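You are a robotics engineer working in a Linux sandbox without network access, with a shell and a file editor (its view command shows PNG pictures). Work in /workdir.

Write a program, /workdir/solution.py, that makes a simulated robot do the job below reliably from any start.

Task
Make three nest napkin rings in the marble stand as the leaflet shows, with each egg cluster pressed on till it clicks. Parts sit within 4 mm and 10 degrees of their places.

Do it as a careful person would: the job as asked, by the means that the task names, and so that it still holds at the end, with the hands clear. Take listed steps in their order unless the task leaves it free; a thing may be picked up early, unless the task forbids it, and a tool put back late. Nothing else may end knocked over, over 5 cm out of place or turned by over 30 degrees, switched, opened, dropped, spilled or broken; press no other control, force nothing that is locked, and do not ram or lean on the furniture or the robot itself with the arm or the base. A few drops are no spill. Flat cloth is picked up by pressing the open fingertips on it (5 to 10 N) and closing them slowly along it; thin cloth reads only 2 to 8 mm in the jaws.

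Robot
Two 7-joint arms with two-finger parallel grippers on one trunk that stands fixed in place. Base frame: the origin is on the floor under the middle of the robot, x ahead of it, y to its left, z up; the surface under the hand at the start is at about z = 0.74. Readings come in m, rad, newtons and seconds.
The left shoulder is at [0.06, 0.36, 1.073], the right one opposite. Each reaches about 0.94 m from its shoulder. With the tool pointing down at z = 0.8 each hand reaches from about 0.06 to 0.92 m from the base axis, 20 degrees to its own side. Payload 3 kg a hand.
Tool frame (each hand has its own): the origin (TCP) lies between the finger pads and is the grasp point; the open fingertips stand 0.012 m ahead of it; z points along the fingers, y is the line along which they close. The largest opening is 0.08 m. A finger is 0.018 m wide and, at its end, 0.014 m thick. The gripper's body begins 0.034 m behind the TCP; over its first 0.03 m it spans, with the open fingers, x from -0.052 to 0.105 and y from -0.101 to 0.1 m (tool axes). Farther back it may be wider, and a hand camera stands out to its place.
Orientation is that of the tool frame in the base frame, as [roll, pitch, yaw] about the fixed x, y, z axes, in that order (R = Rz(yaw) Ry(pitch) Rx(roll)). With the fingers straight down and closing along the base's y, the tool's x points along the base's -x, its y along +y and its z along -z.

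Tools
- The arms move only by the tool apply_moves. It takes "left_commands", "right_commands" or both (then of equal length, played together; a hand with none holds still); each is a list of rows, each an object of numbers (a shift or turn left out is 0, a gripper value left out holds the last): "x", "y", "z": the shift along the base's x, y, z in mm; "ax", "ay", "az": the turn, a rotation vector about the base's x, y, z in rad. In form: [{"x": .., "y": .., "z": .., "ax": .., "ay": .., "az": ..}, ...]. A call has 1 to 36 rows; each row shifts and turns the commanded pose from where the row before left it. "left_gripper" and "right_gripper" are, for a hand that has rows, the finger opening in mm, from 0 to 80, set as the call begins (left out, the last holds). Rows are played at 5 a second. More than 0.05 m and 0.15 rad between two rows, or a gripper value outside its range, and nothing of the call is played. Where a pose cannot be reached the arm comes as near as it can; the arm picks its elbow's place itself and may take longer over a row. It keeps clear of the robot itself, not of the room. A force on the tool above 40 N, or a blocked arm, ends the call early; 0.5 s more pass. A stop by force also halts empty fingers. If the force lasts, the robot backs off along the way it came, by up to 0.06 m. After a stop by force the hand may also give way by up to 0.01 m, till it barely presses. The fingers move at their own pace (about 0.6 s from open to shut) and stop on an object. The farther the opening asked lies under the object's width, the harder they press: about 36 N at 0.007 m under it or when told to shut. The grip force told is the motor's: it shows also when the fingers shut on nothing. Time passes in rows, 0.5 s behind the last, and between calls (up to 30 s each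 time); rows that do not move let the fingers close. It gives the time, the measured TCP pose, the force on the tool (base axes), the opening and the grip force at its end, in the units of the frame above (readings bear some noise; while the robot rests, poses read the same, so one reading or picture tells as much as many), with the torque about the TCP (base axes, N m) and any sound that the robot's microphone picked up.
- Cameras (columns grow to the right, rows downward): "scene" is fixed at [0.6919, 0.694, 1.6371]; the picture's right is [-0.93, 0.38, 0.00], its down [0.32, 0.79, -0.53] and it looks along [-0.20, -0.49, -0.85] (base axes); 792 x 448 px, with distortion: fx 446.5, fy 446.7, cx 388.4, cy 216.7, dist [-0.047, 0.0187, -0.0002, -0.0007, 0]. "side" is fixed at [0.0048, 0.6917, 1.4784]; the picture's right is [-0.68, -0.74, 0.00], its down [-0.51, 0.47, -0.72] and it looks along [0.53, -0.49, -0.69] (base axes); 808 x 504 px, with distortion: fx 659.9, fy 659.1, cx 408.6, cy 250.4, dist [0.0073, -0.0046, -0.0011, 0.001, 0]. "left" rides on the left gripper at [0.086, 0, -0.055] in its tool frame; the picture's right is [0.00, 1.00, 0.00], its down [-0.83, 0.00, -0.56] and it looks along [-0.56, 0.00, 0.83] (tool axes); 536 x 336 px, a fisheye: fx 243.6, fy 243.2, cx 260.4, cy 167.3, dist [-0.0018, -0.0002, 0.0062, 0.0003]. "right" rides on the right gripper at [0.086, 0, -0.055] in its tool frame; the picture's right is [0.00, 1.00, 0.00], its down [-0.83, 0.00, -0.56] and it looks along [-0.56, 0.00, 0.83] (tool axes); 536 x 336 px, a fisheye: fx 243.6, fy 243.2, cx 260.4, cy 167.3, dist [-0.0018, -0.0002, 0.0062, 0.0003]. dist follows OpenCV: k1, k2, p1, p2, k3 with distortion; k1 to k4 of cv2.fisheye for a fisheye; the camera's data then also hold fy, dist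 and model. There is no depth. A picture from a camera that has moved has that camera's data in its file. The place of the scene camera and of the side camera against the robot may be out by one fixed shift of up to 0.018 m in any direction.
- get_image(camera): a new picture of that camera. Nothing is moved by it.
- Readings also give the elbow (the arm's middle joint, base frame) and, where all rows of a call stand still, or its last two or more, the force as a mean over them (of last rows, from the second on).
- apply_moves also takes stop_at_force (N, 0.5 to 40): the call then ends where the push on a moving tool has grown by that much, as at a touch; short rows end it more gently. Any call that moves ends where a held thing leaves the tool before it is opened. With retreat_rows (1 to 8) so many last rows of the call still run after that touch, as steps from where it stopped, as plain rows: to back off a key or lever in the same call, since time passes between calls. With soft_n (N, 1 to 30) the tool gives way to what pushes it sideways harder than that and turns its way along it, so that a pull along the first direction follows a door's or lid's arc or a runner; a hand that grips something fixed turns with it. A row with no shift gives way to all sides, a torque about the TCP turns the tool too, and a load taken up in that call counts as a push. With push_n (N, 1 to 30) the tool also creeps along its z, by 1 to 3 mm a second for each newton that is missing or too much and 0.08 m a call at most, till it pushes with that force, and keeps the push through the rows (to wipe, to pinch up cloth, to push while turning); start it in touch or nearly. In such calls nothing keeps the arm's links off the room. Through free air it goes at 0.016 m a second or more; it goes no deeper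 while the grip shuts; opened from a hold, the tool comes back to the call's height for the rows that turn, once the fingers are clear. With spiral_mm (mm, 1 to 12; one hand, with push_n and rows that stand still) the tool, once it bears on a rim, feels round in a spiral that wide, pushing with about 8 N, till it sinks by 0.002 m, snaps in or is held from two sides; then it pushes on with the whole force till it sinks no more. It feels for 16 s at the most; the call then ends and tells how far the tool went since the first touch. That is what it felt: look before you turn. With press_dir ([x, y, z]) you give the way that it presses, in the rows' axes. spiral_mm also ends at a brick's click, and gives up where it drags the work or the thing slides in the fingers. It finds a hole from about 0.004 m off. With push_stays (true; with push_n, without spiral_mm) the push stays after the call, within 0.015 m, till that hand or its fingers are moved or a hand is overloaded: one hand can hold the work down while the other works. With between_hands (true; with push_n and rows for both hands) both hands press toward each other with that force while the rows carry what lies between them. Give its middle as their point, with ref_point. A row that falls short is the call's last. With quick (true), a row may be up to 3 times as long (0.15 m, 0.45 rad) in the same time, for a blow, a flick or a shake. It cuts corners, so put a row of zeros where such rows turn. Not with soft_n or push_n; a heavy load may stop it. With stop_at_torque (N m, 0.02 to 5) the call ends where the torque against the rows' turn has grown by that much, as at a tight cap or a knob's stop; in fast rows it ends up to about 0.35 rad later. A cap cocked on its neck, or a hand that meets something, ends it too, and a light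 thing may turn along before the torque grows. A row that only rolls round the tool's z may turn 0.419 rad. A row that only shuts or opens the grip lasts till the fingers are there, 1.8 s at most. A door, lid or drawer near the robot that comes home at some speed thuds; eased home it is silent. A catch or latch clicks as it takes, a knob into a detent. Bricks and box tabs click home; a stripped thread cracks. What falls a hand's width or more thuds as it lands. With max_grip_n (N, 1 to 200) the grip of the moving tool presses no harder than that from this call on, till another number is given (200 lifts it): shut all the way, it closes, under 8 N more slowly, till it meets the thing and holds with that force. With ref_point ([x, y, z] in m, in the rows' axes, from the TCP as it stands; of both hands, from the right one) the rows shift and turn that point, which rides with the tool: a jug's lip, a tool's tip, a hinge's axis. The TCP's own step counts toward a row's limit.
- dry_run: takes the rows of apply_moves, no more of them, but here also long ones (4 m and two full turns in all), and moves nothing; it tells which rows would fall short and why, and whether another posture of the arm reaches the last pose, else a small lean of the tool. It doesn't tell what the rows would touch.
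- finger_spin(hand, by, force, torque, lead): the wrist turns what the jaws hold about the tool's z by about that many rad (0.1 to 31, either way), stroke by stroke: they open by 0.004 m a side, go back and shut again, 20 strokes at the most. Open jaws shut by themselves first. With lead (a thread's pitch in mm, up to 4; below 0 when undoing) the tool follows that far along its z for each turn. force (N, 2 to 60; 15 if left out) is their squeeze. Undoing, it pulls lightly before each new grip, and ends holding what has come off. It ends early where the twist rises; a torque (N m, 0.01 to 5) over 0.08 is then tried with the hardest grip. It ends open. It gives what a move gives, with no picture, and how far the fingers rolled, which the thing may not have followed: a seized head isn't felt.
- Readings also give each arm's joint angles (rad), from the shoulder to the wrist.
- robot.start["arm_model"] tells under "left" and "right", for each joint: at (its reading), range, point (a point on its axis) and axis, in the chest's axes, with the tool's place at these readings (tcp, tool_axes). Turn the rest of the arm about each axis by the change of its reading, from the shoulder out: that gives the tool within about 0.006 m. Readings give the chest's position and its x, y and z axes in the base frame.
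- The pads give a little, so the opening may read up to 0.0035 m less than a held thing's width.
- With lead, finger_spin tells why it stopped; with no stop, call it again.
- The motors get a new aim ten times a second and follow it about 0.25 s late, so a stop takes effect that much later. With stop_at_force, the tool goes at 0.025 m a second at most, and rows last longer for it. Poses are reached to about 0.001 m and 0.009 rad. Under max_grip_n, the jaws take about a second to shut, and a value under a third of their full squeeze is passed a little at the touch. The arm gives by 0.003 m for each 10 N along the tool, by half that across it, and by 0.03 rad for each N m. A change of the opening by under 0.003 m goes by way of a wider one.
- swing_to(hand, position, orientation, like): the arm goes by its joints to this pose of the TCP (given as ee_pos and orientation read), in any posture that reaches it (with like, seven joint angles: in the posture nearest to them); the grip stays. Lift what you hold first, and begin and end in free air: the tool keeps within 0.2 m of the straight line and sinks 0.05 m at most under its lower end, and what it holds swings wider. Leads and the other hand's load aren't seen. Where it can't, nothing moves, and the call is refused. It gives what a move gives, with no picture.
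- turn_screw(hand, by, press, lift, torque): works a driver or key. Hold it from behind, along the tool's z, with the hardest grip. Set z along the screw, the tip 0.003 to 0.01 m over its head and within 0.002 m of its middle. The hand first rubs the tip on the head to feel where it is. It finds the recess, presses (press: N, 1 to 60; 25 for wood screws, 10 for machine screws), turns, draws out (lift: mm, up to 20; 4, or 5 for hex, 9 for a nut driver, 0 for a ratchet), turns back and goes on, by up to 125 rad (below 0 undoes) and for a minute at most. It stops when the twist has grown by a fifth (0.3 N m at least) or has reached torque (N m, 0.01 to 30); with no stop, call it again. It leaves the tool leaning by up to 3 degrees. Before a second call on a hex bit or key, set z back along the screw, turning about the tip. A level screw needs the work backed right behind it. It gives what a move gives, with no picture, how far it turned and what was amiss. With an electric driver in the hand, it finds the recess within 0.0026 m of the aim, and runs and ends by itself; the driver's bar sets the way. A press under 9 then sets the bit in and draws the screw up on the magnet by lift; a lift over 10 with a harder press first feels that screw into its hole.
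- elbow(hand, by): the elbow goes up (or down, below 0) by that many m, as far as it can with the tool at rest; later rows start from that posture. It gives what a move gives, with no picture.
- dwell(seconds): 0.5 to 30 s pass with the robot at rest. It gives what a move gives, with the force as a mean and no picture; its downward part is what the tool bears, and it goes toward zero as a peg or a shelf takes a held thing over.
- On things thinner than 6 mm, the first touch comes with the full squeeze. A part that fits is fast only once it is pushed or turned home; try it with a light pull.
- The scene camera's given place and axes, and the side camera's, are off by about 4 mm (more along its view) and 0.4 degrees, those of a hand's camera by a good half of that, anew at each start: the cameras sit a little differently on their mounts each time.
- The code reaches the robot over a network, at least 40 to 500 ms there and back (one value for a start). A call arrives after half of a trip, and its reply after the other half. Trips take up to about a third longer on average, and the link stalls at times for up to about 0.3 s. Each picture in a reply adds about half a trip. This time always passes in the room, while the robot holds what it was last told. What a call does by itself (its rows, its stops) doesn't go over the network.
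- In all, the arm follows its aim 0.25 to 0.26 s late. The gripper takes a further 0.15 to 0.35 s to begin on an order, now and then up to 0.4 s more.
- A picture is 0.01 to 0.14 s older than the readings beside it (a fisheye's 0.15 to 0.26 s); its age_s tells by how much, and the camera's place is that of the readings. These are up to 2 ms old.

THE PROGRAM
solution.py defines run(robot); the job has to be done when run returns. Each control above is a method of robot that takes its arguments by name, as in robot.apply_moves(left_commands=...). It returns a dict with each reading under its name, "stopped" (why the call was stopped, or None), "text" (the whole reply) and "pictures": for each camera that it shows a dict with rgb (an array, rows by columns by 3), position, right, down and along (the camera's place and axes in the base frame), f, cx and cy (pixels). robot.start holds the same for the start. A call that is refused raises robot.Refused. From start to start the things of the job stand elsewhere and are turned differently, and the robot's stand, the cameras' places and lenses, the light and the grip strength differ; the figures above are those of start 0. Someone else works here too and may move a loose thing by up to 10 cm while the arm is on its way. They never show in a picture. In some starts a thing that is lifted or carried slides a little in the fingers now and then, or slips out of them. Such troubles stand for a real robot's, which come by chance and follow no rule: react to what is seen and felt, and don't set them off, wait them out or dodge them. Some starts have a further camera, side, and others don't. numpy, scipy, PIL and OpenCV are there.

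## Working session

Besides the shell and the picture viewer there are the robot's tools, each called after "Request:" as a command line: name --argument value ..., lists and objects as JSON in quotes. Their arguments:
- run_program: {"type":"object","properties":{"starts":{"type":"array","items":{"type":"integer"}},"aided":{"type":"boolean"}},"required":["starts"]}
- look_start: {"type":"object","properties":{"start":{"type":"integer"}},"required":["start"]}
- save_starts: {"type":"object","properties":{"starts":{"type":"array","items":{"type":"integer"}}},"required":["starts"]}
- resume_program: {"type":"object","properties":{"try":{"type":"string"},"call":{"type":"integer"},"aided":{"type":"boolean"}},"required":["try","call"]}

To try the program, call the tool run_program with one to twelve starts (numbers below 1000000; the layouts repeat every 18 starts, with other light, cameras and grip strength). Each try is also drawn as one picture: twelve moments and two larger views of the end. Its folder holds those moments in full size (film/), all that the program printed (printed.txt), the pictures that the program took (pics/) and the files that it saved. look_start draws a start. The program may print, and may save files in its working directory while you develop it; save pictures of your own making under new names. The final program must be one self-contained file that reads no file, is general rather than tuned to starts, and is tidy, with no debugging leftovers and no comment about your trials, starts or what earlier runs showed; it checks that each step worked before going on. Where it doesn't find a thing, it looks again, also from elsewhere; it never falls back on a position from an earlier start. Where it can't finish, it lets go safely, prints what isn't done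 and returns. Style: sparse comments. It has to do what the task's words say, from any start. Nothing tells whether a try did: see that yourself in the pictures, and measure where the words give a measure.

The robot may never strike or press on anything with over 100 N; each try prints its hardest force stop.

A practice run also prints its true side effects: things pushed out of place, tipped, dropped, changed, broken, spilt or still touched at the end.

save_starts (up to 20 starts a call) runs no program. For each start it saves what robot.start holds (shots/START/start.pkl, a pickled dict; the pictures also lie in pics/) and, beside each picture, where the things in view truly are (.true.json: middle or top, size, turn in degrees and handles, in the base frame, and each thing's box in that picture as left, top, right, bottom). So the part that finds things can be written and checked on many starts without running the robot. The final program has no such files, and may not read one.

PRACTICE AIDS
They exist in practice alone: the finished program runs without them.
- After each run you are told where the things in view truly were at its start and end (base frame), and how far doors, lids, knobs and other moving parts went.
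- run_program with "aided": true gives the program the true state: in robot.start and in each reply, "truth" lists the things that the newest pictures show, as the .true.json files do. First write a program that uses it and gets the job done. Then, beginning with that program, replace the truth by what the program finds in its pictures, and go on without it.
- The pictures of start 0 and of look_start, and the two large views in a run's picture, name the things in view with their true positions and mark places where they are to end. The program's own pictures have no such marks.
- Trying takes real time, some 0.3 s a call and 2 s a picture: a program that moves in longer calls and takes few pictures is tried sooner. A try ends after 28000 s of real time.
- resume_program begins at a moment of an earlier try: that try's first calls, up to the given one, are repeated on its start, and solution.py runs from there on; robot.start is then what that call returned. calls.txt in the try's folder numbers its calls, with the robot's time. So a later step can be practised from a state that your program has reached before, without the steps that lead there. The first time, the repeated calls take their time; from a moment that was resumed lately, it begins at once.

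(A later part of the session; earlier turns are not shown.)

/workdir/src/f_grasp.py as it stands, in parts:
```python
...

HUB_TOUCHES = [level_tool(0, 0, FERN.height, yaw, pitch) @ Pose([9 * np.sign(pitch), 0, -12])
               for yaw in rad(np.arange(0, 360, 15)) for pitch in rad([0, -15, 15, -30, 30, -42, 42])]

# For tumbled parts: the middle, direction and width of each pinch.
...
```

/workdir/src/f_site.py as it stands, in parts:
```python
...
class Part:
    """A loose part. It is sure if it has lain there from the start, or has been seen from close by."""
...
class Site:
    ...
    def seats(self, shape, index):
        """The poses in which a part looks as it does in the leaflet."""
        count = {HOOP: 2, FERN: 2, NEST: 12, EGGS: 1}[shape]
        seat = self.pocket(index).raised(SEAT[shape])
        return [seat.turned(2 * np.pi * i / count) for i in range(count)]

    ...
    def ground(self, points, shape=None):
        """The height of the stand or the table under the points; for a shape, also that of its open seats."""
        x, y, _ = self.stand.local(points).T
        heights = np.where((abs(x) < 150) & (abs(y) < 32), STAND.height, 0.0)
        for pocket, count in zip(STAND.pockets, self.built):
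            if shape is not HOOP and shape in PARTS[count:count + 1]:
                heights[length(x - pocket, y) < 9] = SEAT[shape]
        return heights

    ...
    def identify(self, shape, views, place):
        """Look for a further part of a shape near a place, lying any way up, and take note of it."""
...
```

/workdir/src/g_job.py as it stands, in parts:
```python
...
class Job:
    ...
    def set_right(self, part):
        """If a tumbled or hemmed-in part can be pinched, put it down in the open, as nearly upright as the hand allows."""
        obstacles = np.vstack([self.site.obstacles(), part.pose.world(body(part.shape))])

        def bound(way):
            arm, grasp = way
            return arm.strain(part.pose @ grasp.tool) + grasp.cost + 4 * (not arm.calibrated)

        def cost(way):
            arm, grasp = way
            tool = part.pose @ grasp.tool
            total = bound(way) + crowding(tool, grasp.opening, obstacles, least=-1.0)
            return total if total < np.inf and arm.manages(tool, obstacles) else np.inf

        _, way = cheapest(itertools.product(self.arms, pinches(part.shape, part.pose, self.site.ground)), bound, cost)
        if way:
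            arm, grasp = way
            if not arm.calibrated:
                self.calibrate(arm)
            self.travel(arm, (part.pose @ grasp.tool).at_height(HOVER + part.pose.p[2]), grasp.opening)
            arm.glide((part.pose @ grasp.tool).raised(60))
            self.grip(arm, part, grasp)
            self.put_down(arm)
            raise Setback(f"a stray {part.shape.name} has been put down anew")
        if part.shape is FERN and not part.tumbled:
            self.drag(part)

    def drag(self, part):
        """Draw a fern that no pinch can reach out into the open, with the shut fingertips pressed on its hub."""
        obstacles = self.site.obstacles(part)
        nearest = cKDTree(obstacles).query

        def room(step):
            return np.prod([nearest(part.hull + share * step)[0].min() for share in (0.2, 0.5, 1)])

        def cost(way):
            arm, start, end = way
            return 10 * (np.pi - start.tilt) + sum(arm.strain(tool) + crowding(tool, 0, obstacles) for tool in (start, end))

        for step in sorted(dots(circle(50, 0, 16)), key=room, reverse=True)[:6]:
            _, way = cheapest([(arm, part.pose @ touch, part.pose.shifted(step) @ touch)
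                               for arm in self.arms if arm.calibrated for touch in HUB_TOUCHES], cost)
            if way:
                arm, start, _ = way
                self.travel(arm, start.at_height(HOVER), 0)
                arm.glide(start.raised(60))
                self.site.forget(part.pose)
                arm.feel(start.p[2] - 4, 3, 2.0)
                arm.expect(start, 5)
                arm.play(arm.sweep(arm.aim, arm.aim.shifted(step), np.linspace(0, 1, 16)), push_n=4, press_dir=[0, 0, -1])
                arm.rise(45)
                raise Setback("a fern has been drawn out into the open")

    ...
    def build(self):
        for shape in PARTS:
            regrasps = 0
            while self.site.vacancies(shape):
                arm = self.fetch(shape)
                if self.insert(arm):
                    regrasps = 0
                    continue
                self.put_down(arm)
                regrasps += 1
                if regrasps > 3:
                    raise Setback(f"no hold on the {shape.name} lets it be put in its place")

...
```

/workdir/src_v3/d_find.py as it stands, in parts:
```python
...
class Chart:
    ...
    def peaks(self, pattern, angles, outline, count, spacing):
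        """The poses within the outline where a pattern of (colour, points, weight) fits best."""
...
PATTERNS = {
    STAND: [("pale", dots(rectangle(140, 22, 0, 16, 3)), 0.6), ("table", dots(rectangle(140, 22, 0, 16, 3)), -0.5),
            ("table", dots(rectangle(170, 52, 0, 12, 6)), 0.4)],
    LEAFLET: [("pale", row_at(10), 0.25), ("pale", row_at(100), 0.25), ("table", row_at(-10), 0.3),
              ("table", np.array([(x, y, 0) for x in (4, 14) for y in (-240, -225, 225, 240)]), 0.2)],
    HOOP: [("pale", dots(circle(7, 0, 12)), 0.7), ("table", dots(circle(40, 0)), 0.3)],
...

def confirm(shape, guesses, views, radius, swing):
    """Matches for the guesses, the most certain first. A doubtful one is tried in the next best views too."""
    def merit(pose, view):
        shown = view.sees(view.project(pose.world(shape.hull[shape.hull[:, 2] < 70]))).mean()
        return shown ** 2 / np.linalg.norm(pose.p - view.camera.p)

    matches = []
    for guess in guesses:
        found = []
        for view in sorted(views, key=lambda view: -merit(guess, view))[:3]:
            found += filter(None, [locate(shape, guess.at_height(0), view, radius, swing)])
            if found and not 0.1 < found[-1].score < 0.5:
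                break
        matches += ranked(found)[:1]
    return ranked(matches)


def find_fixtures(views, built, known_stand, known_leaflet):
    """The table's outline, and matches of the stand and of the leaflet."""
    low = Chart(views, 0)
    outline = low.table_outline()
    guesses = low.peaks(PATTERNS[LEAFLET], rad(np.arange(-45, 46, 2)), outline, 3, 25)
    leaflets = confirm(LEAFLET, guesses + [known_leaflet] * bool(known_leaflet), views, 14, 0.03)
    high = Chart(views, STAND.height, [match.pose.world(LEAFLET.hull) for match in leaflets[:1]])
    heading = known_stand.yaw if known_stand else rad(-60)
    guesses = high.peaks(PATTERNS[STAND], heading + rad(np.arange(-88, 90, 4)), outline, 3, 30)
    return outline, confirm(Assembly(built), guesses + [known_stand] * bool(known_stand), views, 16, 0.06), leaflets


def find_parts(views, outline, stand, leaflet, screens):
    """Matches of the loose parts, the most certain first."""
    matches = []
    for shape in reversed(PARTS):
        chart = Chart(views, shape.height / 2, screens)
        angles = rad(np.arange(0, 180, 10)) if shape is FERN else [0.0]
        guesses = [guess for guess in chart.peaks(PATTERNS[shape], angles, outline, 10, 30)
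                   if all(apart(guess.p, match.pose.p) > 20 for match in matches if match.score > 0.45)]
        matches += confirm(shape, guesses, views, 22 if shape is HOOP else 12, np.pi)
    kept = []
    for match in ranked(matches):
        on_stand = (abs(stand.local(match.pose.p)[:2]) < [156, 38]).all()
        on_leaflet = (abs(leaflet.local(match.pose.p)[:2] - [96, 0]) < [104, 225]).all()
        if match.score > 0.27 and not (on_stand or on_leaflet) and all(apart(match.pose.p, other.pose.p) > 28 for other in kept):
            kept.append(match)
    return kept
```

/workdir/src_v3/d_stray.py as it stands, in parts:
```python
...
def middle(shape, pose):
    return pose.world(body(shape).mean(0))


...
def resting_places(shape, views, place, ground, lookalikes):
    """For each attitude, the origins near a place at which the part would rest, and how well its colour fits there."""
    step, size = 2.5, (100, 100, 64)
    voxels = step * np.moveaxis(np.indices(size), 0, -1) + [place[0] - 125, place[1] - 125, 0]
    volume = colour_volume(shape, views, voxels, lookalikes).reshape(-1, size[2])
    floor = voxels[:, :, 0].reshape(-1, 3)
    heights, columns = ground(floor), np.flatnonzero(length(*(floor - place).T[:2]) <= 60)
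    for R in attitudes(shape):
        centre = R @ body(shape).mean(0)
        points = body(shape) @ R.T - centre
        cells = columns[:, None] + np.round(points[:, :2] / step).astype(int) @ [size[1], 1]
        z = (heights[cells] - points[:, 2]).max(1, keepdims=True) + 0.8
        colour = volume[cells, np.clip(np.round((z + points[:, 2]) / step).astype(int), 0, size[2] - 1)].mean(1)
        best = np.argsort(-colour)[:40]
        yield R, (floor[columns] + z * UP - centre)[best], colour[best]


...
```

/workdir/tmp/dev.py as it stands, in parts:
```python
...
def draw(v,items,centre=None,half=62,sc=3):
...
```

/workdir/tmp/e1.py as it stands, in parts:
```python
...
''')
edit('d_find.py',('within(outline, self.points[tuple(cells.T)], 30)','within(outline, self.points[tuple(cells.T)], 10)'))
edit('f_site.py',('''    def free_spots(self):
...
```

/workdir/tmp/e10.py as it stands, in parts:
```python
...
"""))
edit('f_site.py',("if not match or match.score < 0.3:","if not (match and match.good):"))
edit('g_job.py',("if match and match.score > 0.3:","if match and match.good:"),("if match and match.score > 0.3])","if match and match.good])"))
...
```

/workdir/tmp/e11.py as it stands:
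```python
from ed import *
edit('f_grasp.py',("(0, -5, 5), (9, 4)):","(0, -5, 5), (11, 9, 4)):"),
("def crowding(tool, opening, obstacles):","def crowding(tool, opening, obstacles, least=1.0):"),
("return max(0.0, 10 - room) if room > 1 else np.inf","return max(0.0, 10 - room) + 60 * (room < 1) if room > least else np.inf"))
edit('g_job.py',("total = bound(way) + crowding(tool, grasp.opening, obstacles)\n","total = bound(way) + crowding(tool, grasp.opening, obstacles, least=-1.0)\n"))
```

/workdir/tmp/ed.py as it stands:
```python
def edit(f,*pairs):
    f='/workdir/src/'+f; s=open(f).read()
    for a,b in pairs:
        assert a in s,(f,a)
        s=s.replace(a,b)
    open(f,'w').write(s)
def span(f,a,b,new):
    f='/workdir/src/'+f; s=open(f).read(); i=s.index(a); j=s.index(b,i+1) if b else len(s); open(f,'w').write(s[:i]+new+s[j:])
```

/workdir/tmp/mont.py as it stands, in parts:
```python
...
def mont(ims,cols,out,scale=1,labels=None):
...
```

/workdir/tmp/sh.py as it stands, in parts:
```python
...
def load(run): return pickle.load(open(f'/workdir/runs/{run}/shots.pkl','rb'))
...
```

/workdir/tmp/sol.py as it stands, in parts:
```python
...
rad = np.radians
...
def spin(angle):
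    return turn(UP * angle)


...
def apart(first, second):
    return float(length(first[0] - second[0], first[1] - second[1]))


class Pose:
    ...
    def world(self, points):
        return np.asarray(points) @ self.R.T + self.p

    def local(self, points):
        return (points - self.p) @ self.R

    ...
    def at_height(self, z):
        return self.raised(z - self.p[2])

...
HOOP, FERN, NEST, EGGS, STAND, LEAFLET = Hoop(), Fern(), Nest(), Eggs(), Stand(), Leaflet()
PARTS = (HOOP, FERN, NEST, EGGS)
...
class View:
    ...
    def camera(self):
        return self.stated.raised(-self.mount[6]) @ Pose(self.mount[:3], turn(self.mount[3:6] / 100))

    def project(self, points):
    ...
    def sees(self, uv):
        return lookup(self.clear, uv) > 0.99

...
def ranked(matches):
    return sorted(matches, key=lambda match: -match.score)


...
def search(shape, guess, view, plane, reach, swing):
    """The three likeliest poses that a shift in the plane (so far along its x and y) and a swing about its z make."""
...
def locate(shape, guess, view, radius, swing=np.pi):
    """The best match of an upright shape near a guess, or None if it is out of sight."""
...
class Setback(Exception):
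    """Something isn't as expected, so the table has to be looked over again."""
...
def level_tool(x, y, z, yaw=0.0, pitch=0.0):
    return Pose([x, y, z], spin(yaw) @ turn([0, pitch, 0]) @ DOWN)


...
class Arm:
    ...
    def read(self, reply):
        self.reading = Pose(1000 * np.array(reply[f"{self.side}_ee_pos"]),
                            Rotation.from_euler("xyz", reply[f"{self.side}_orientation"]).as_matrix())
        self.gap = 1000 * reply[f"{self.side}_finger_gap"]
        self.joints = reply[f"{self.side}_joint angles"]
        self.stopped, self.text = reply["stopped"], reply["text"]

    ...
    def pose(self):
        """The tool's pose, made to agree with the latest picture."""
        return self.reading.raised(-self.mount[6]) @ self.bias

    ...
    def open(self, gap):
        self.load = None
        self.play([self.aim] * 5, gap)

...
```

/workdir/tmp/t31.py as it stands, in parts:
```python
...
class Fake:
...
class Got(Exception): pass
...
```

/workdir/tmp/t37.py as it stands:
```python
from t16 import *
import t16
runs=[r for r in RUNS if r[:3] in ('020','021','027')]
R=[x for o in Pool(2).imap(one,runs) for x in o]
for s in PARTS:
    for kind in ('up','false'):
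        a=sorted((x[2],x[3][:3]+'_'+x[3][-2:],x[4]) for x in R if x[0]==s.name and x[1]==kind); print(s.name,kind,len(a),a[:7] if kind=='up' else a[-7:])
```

View /workdir/tmp/a.png

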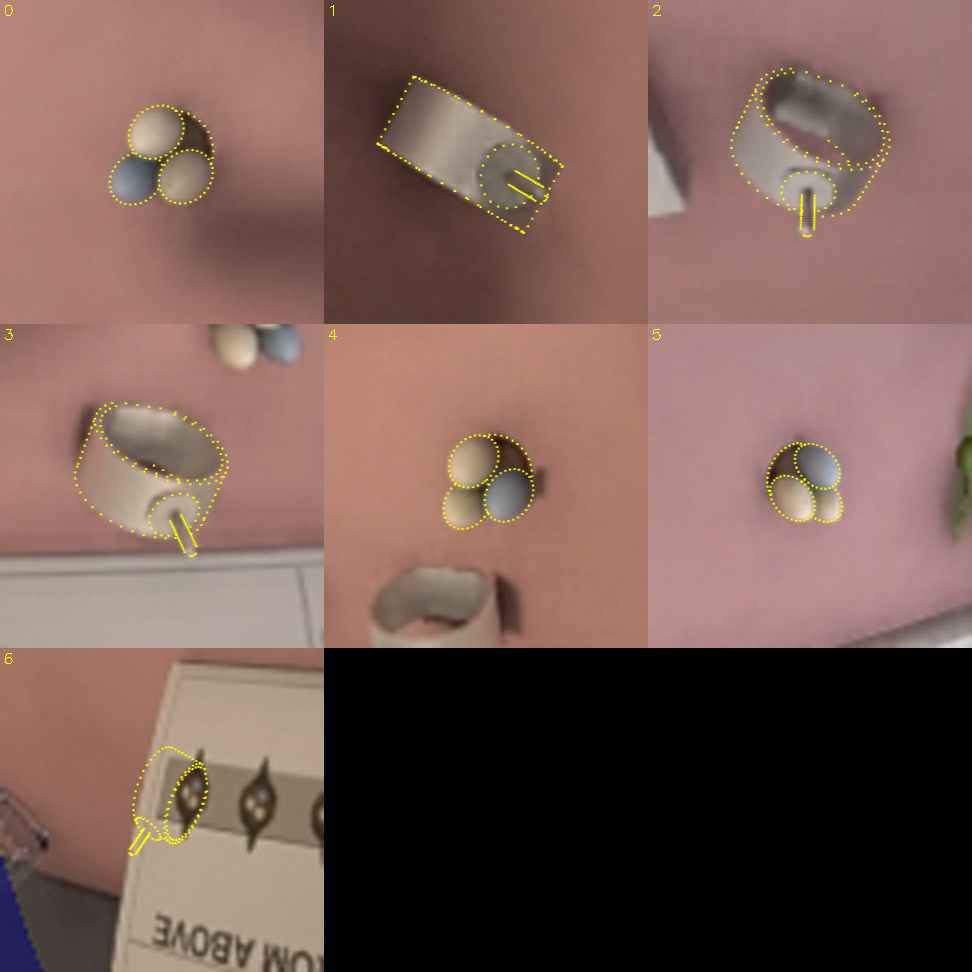

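```bash
cd /workdir && cat > tmp/e12.py <<'E'
from ed import *
span('d_find.py','def confirm(','def find_fixtures(',
'''def confirm(shape, guesses, views, radius, swing):
    """Matches for the guesses, the most certain first. A doubtful one is tried in the next best views too."""
    matches = []
    for guess in guesses:
        hull = guess.world(shape.hull[shape.hull[:, 2] < 70])
        shown = {view: view.sees(view.project(hull)).mean() for view in views}
        fit_views = [view for view in views if shown[view] >= 0.6 * max(shown.values())]
        found = []
        for view in sorted(fit_views, key=lambda view: -shown[view] ** 2 / np.linalg.norm(guess.p - view.camera.p))[:3]:
            found += filter(None, [locate(shape, guess.at_height(0), view, radius, swing)])
            if found and not 0.1 < found[-1].score < 0.5:
                break
        matches += ranked(found)[:1]
    return ranked(matches)


''')
edit('d_find.py',
("""    for shape in reversed(PARTS):
""","""    for shape in PARTS:
"""),
("""        guesses = [guess for guess in chart.peaks(PATTERNS[shape], angles, outline, 10, 30)
                   if all(apart(guess.p, match.pose.p) > 20 for match in matches if match.score > 0.45)]
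""","""        guesses = chart.peaks(PATTERNS[shape], angles, outline, 12, 30)
"""))
edit('f_site.py',
('''        """The height of the stand or the table under the points; for a shape, also that of its open seats."""
        x, y, _ = self.stand.local(points).T
        heights = np.where((abs(x) < 150) & (abs(y) < 32), STAND.height, 0.0)
''','''        """The height of the stand or the table under the points; for a shape, also that of its open seats."""
        x, y, _ = self.stand.local(points).T
        heights = np.where((abs(x) < 150) & (abs(y) < 32), STAND.height, 0.0)
        heights[(abs(self.leaflet.local(points)[:, :2] - [104, 0]) < [100, LEAFLET.half_width]).all(1)] = 1000
'''))
edit('d_stray.py',
("        best = np.argsort(-colour)[:40]\n","        best = np.argsort(-colour + (z[:, 0] > step * size[2]) * 2)[:40]\n"))
edit('f_grasp.py',
("""HUB_TOUCHES = [level_tool(0, 0, FERN.height, yaw, pitch) @ Pose([9 * np.sign(pitch), 0, -12])
               for yaw in rad(np.arange(0, 360, 15)) for pitch in rad([0, -15, 15, -30, 30, -42, 42])]
""","""# Poses of the shut fingers pressing on a part's middle.
TOUCHES = {shape: [level_tool(0, 0, top, yaw, pitch) @ Pose([9 * np.sign(pitch), 0, -12])
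                   for yaw in rad(np.arange(0, 360, 15)) for pitch in rad([0, -15, 15, -30, 30, -42, 42])]
           for shape, top in ((FERN, FERN.height), (EGGS, EGGS.height - 1.5))}
"""))
edit('g_job.py',
("if part.shape is FERN and not part.tumbled:","if part.shape in TOUCHES and not part.tumbled:"),
("Draw a fern that no pinch can reach out into the open, with the shut fingertips pressed on its hub.","Draw a part that no pinch can reach out into the open, with the shut fingertips pressed on it."),
("for touch in HUB_TOUCHES]","for touch in TOUCHES[part.shape]]"),
('raise Setback("a fern has been drawn out into the open")','raise Setback(f"a stray {part.shape.name} has been drawn out into the open")'))
E
cd tmp && python e12.py && cat > t41.py <<'E'
from surv import *
from t31 import Fake,Got
import re
def exam(run,call):
    S=load(run); ks=[i for i,s in enumerate(S) if s['call']<=call][-5:]; V=[view(S[k]) for k in ks]
    L=open(f'/workdir/runs/{run}/log.txt').read(); n=int(run.split('start')[1])
    m=[x for x in re.finditer(r'\[(\d+) \d+s\] site stand \[([^\]]*)\] yaw (\S+) tilt \S+ leaflet \[([^\]]*)\] yaw (\S+)',L) if int(x.group(1))<call][-1]
    site=Site(); f=lambda s:[float(a) for a in s.split()]
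    site.stand=Pose(f(m.group(2)),spin(rad(float(m.group(3))))); site.leaflet=Pose(f(m.group(4)),spin(rad(float(m.group(5))))); site.built=[4,3,3]; site.outline=np.array([[250,-400],[1050,796.]])
    place=np.array(f(re.search(rf'\[{call} \d+s\] TUMBLED egg cluster \[([^\]]*)\]',L).group(1)))
    site.identify(EGGS,V,place); print(run,call,[(p.pose.p.round(),round(np.degrees(p.pose.tilt))) for p in site.loose]); return site,V
ims=[]
for run,call in (('028_start60',602),('028_start60',819),('028_start74',458),('028_start74',717)):
    site,V=exam(run,call)
    if site.loose: ims+=[draw(v,[(EGGS,site.loose[0].pose)],half=45,sc=3) for v in V[::2]]
mont(ims,6,'/workdir/tmp/a.png',1,[str(i) for i in range(len(ims))])
# 73: drag option
job=Job(Fake()); site=job.site; site.stand=Pose([707,64,0],spin(rad(-101))); site.leaflet=Pose([865.5,47,0],spin(rad(1))); site.outline=np.array([[250,-450],[1050,740.]]); site.built=[4,4,3]
part=Part(EGGS,Pose([768.5,-27,0],spin(rad(-74)))); site.loose=[part]
for a in job.arms: a.calibrated=True
def tr(arm,t,g): raise Got(f'{arm.side} tilt {180-np.degrees(t.tilt):.0f}')
job.travel=tr
try: job.drag(part); print('none')
except Got as e: print(e)
E
python t41.py
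```

```text
028_start60 602 [(array([789., 285.,  12.]), 91)]
028_start60 819 [(array([789., 285.,  12.]), 91)]
028_start74 458 [(array([743., 179.,  14.]), 97)]
028_start74 717 [(array([742., 187.,  13.]), 96)]
none
```

View /workdir/tmp/a.png

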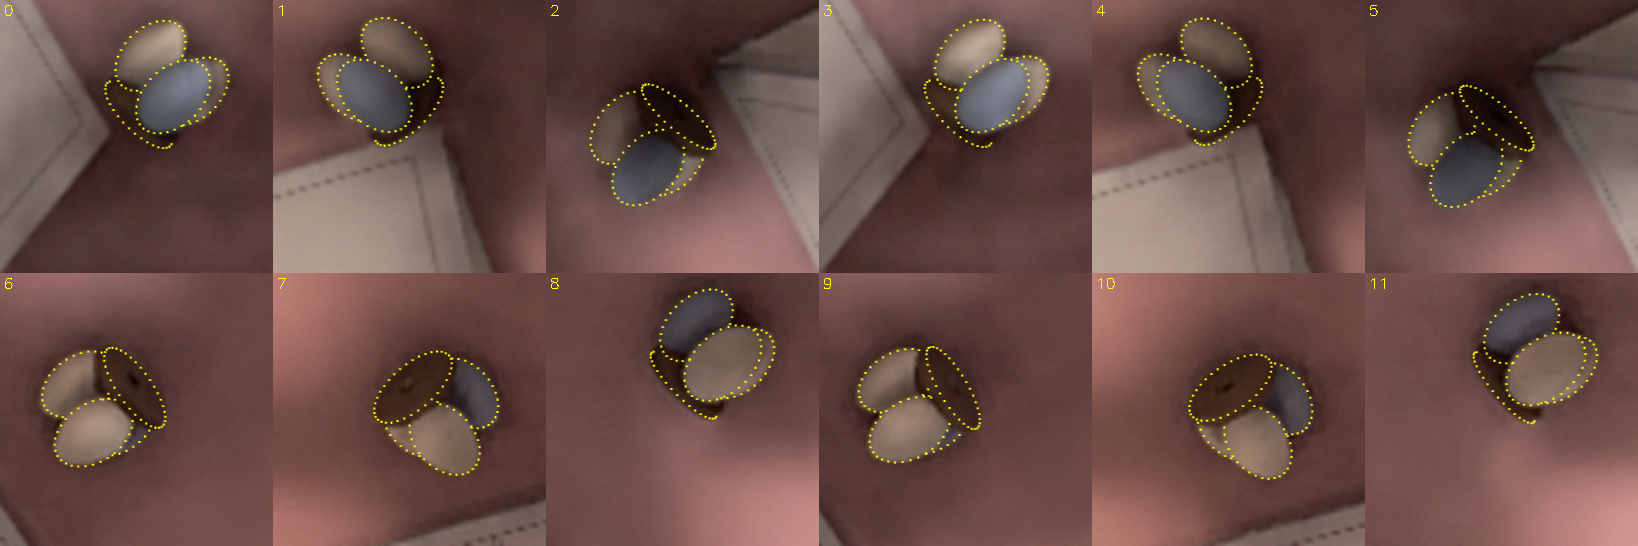

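```bash
cd /workdir; ls src; wc -l src/*; cat build.sh
```

```text
a_shapes.py
b_view.py
c_fit.py
d_find.py
d_stray.py
e_arm.py
f_grasp.py
f_site.py
g_job.py
z_dev.py
  317 src/a_shapes.py
  161 src/b_view.py
  185 src/c_fit.py
  113 src/d_find.py
   85 src/d_stray.py
  233 src/e_arm.py
  132 src/f_grasp.py
  182 src/f_site.py
  430 src/g_job.py
   69 src/z_dev.py
 1907 total
#!/bin/sh
cd /workdir
if [ "$1" = final ]; then cat src/[a-y]_*.py > solution.py; else cat src/*.py > solution.py; fi
python -c "import ast;ast.parse(open('solution.py').read())" && wc -l solution.py
```

```bash
cd /workdir/tmp; timeout 560 python t37.py 2>&1 | tail -60
```

```text
hoop up 84 [(0.36, '027_71', 5), (0.37, '020_53', 5), (0.42, '020_52', 5), (0.42, '027_70', 5), (0.44, '020_53', 5), (0.45, '020_43', 5), (0.46, '020_48', 5)]
hoop false 3 [(0.27, '027_60', 402), (0.29, '021_58', 152), (0.29, '027_69', 144)]
fern up 94 [(0.51, '021_55', 5), (0.53, '020_53', 41), (0.53, '021_61', 5), (0.54, '020_43', 5), (0.54, '020_48', 5), (0.54, '027_68', 5), (0.56, '020_49', 5)]
fern false 10 [(0.29, '021_61', 5), (0.29, '027_67', 5), (0.3, '027_69', 5), (0.32, '021_55', 62), (0.33, '020_49', 5), (0.33, '021_56', 5), (0.35, '020_49', 30)]
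nest up 123 [(0, '027_68', 5), (0.49, '021_59', 198), (0.53, '027_69', 5), (0.54, '020_44', 5), (0.54, '020_50', 5), (0.54, '021_59', 5), (0.55, '020_47', 5)]
nest false 1 [(0.59, '027_68', 5)]
egg cluster up 137 [(0.42, '021_57', 100), (0.43, '020_53', 41), (0.43, '021_57', 100), (0.45, '020_44', 5), (0.46, '020_51', 38), (0.46, '021_55', 5), (0.46, '021_56', 5)]
egg cluster false 0 []
```

```bash
cd /workdir; cat tmp/t37.py; cat src/d_find.py
```

```text
from t16 import *
import t16
runs=[r for r in RUNS if r[:3] in ('020','021','027')]
R=[x for o in Pool(2).imap(one,runs) for x in o]
for s in PARTS:
    for kind in ('up','false'):
        a=sorted((x[2],x[3][:3]+'_'+x[3][-2:],x[4]) for x in R if x[0]==s.name and x[1]==kind); print(s.name,kind,len(a),a[:7] if kind=='up' else a[-7:])


# Finding things on the table.

class Chart:
    """A top view at one height; each cell comes from the nearest camera that sees it past the screens."""
    step = 4.0

    def __init__(self, views, z, screens=()):
        self.points = grid(z, self.step)
        nearest = np.full(self.points.shape[:2], 650.0)
        self.layers = {name: np.zeros(nearest.shape, np.float32) for name in views[0].colours}
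        for view in views:
            uv = view.project(self.points)
            distance = np.linalg.norm(self.points - view.camera.p, axis=2)
            better = view.sees(uv) & (distance < nearest)
            for screen in screens:
                better &= lookup(view.shadow(screen), uv) == 0
            nearest[better] = distance[better]
            for name, layer in self.layers.items():
                layer[better] = lookup(view.colours[name], uv[better])

    def table_outline(self):
        mask = cv2.morphologyEx(np.uint8(self.layers["table"] > 0.5), cv2.MORPH_OPEN, np.ones((5, 5), np.uint8))
        largest = max(cv2.findContours(mask, cv2.RETR_EXTERNAL, cv2.CHAIN_APPROX_SIMPLE)[0], key=cv2.contourArea)
        return np.array([self.points[row, column, :2] for column, row in cv2.convexHull(largest)[:, 0]])

    def peaks(self, pattern, angles, outline, count, spacing):
        """The poses within the outline where a pattern of (colour, points, weight) fits best."""
        cells = np.argwhere(cv2.erode(self.layers["table"], np.ones((3, 3))) < 0.5)
        cells = cells[within(outline, self.points[tuple(cells.T)], 10)]
        pad, width = 70, self.points.shape[1] + 140
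        index = (cells + pad) @ [width, 1]
        scores = np.zeros((len(angles), len(cells)))
        for colour, points, weight in pattern:
            layer = np.pad(self.layers[colour], pad).ravel()
            for score, angle in zip(scores, angles):
                offsets = np.round((points @ spin(angle).T)[:, :2] / self.step).astype(int) @ [width, 1]
                score += weight * layer[offsets[:, None] + index].mean(0)
        best, poses = scores.max(0), []
        while len(poses) < count and best.max(initial=0) > 0.45:
            i = best.argmax()
            poses.append(Pose(self.points[tuple(cells[i])], spin(angles[scores[:, i].argmax()])))
            best[np.linalg.norm(cells - cells[i], axis=1) * self.step < spacing] = 0
        return poses


def within(outline, points, margin=0.0):
    """Whether points lie inside a convex level outline, by at least the margin."""
    inward = unit(np.roll(outline, -1, axis=0) - outline)[:, ::-1] * [1, -1]
    inward *= np.sign(((outline.mean(0) - outline) * inward).sum(1))[:, None]
    return (points[..., :2] @ inward.T - (outline * inward).sum(1)).min(-1) > margin


def row_at(x, count=30):
    return dots(line([x, -205, 0], [x, 205, 0], count))


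PATTERNS = {
    STAND: [("pale", dots(rectangle(140, 22, 0, 16, 3)), 0.6), ("table", dots(rectangle(140, 22, 0, 16, 3)), -0.5),
            ("table", dots(rectangle(170, 52, 0, 12, 6)), 0.4)],
    LEAFLET: [("pale", row_at(10), 0.25), ("pale", row_at(100), 0.25), ("table", row_at(-10), 0.3),
              ("table", np.array([(x, y, 0) for x in (4, 14) for y in (-240, -225, 225, 240)]), 0.2)],
    HOOP: [("pale", dots(circle(7, 0, 12)), 0.7), ("table", dots(circle(40, 0)), 0.3)],
    FERN: [("green", dots(rectangle(2, 38, 0, 1, 12)), 0.7), ("table", dots(rectangle(21, 36, 0, 0, 10)), 0.3)],
    NEST: [("brown", dots(circle(14, 0, 12)), 0.7), ("table", dots(circle(36, 0)), 0.3)],
    EGGS: [("shell", dots(circle(8, 0, 12)), 0.7), ("table", dots(circle(32, 0)), 0.3)],
}


def confirm(shape, guesses, views, radius, swing):
    """Matches for the guesses, the most certain first. A doubtful one is tried in the next best views too."""
    matches = []
    for guess in guesses:
        hull = guess.world(shape.hull[shape.hull[:, 2] < 70])
        shown = {view: view.sees(view.project(hull)).mean() for view in views}
        fit_views = [view for view in views if shown[view] >= 0.6 * max(shown.values())]
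        found = []
        for view in sorted(fit_views, key=lambda view: -shown[view] ** 2 / np.linalg.norm(guess.p - view.camera.p))[:3]:
            found += filter(None, [locate(shape, guess.at_height(0), view, radius, swing)])
            if found and not 0.1 < found[-1].score < 0.5:
                break
        matches += ranked(found)[:1]
    return ranked(matches)


def find_fixtures(views, built, known_stand, known_leaflet):
    """The table's outline, and matches of the stand and of the leaflet."""
    low = Chart(views, 0)
    outline = low.table_outline()
    guesses = low.peaks(PATTERNS[LEAFLET], rad(np.arange(-45, 46, 2)), outline, 3, 25)
    leaflets = confirm(LEAFLET, guesses + [known_leaflet] * bool(known_leaflet), views, 14, 0.03)
    high = Chart(views, STAND.height, [match.pose.world(LEAFLET.hull) for match in leaflets[:1]])
    heading = known_stand.yaw if known_stand else rad(-60)
    guesses = high.peaks(PATTERNS[STAND], heading + rad(np.arange(-88, 90, 4)), outline, 3, 30)
    return outline, confirm(Assembly(built), guesses + [known_stand] * bool(known_stand), views, 16, 0.06), leaflets


def find_parts(views, outline, stand, leaflet, screens):
    """Matches of the loose parts, the most certain first."""
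    matches = []
    for shape in PARTS:
        chart = Chart(views, shape.height / 2, screens)
        angles = rad(np.arange(0, 180, 10)) if shape is FERN else [0.0]
        guesses = chart.peaks(PATTERNS[shape], angles, outline, 12, 30)
        matches += confirm(shape, guesses, views, 22 if shape is HOOP else 12, np.pi)
    kept = []
    for match in ranked(matches):
        on_stand = (abs(stand.local(match.pose.p)[:2]) < [156, 38]).all()
        on_leaflet = (abs(leaflet.local(match.pose.p)[:2] - [96, 0]) < [104, 225]).all()
        if match.score > 0.27 and not (on_stand or on_leaflet) and all(apart(match.pose.p, other.pose.p) > 28 for other in kept):
            kept.append(match)
    return kept
```

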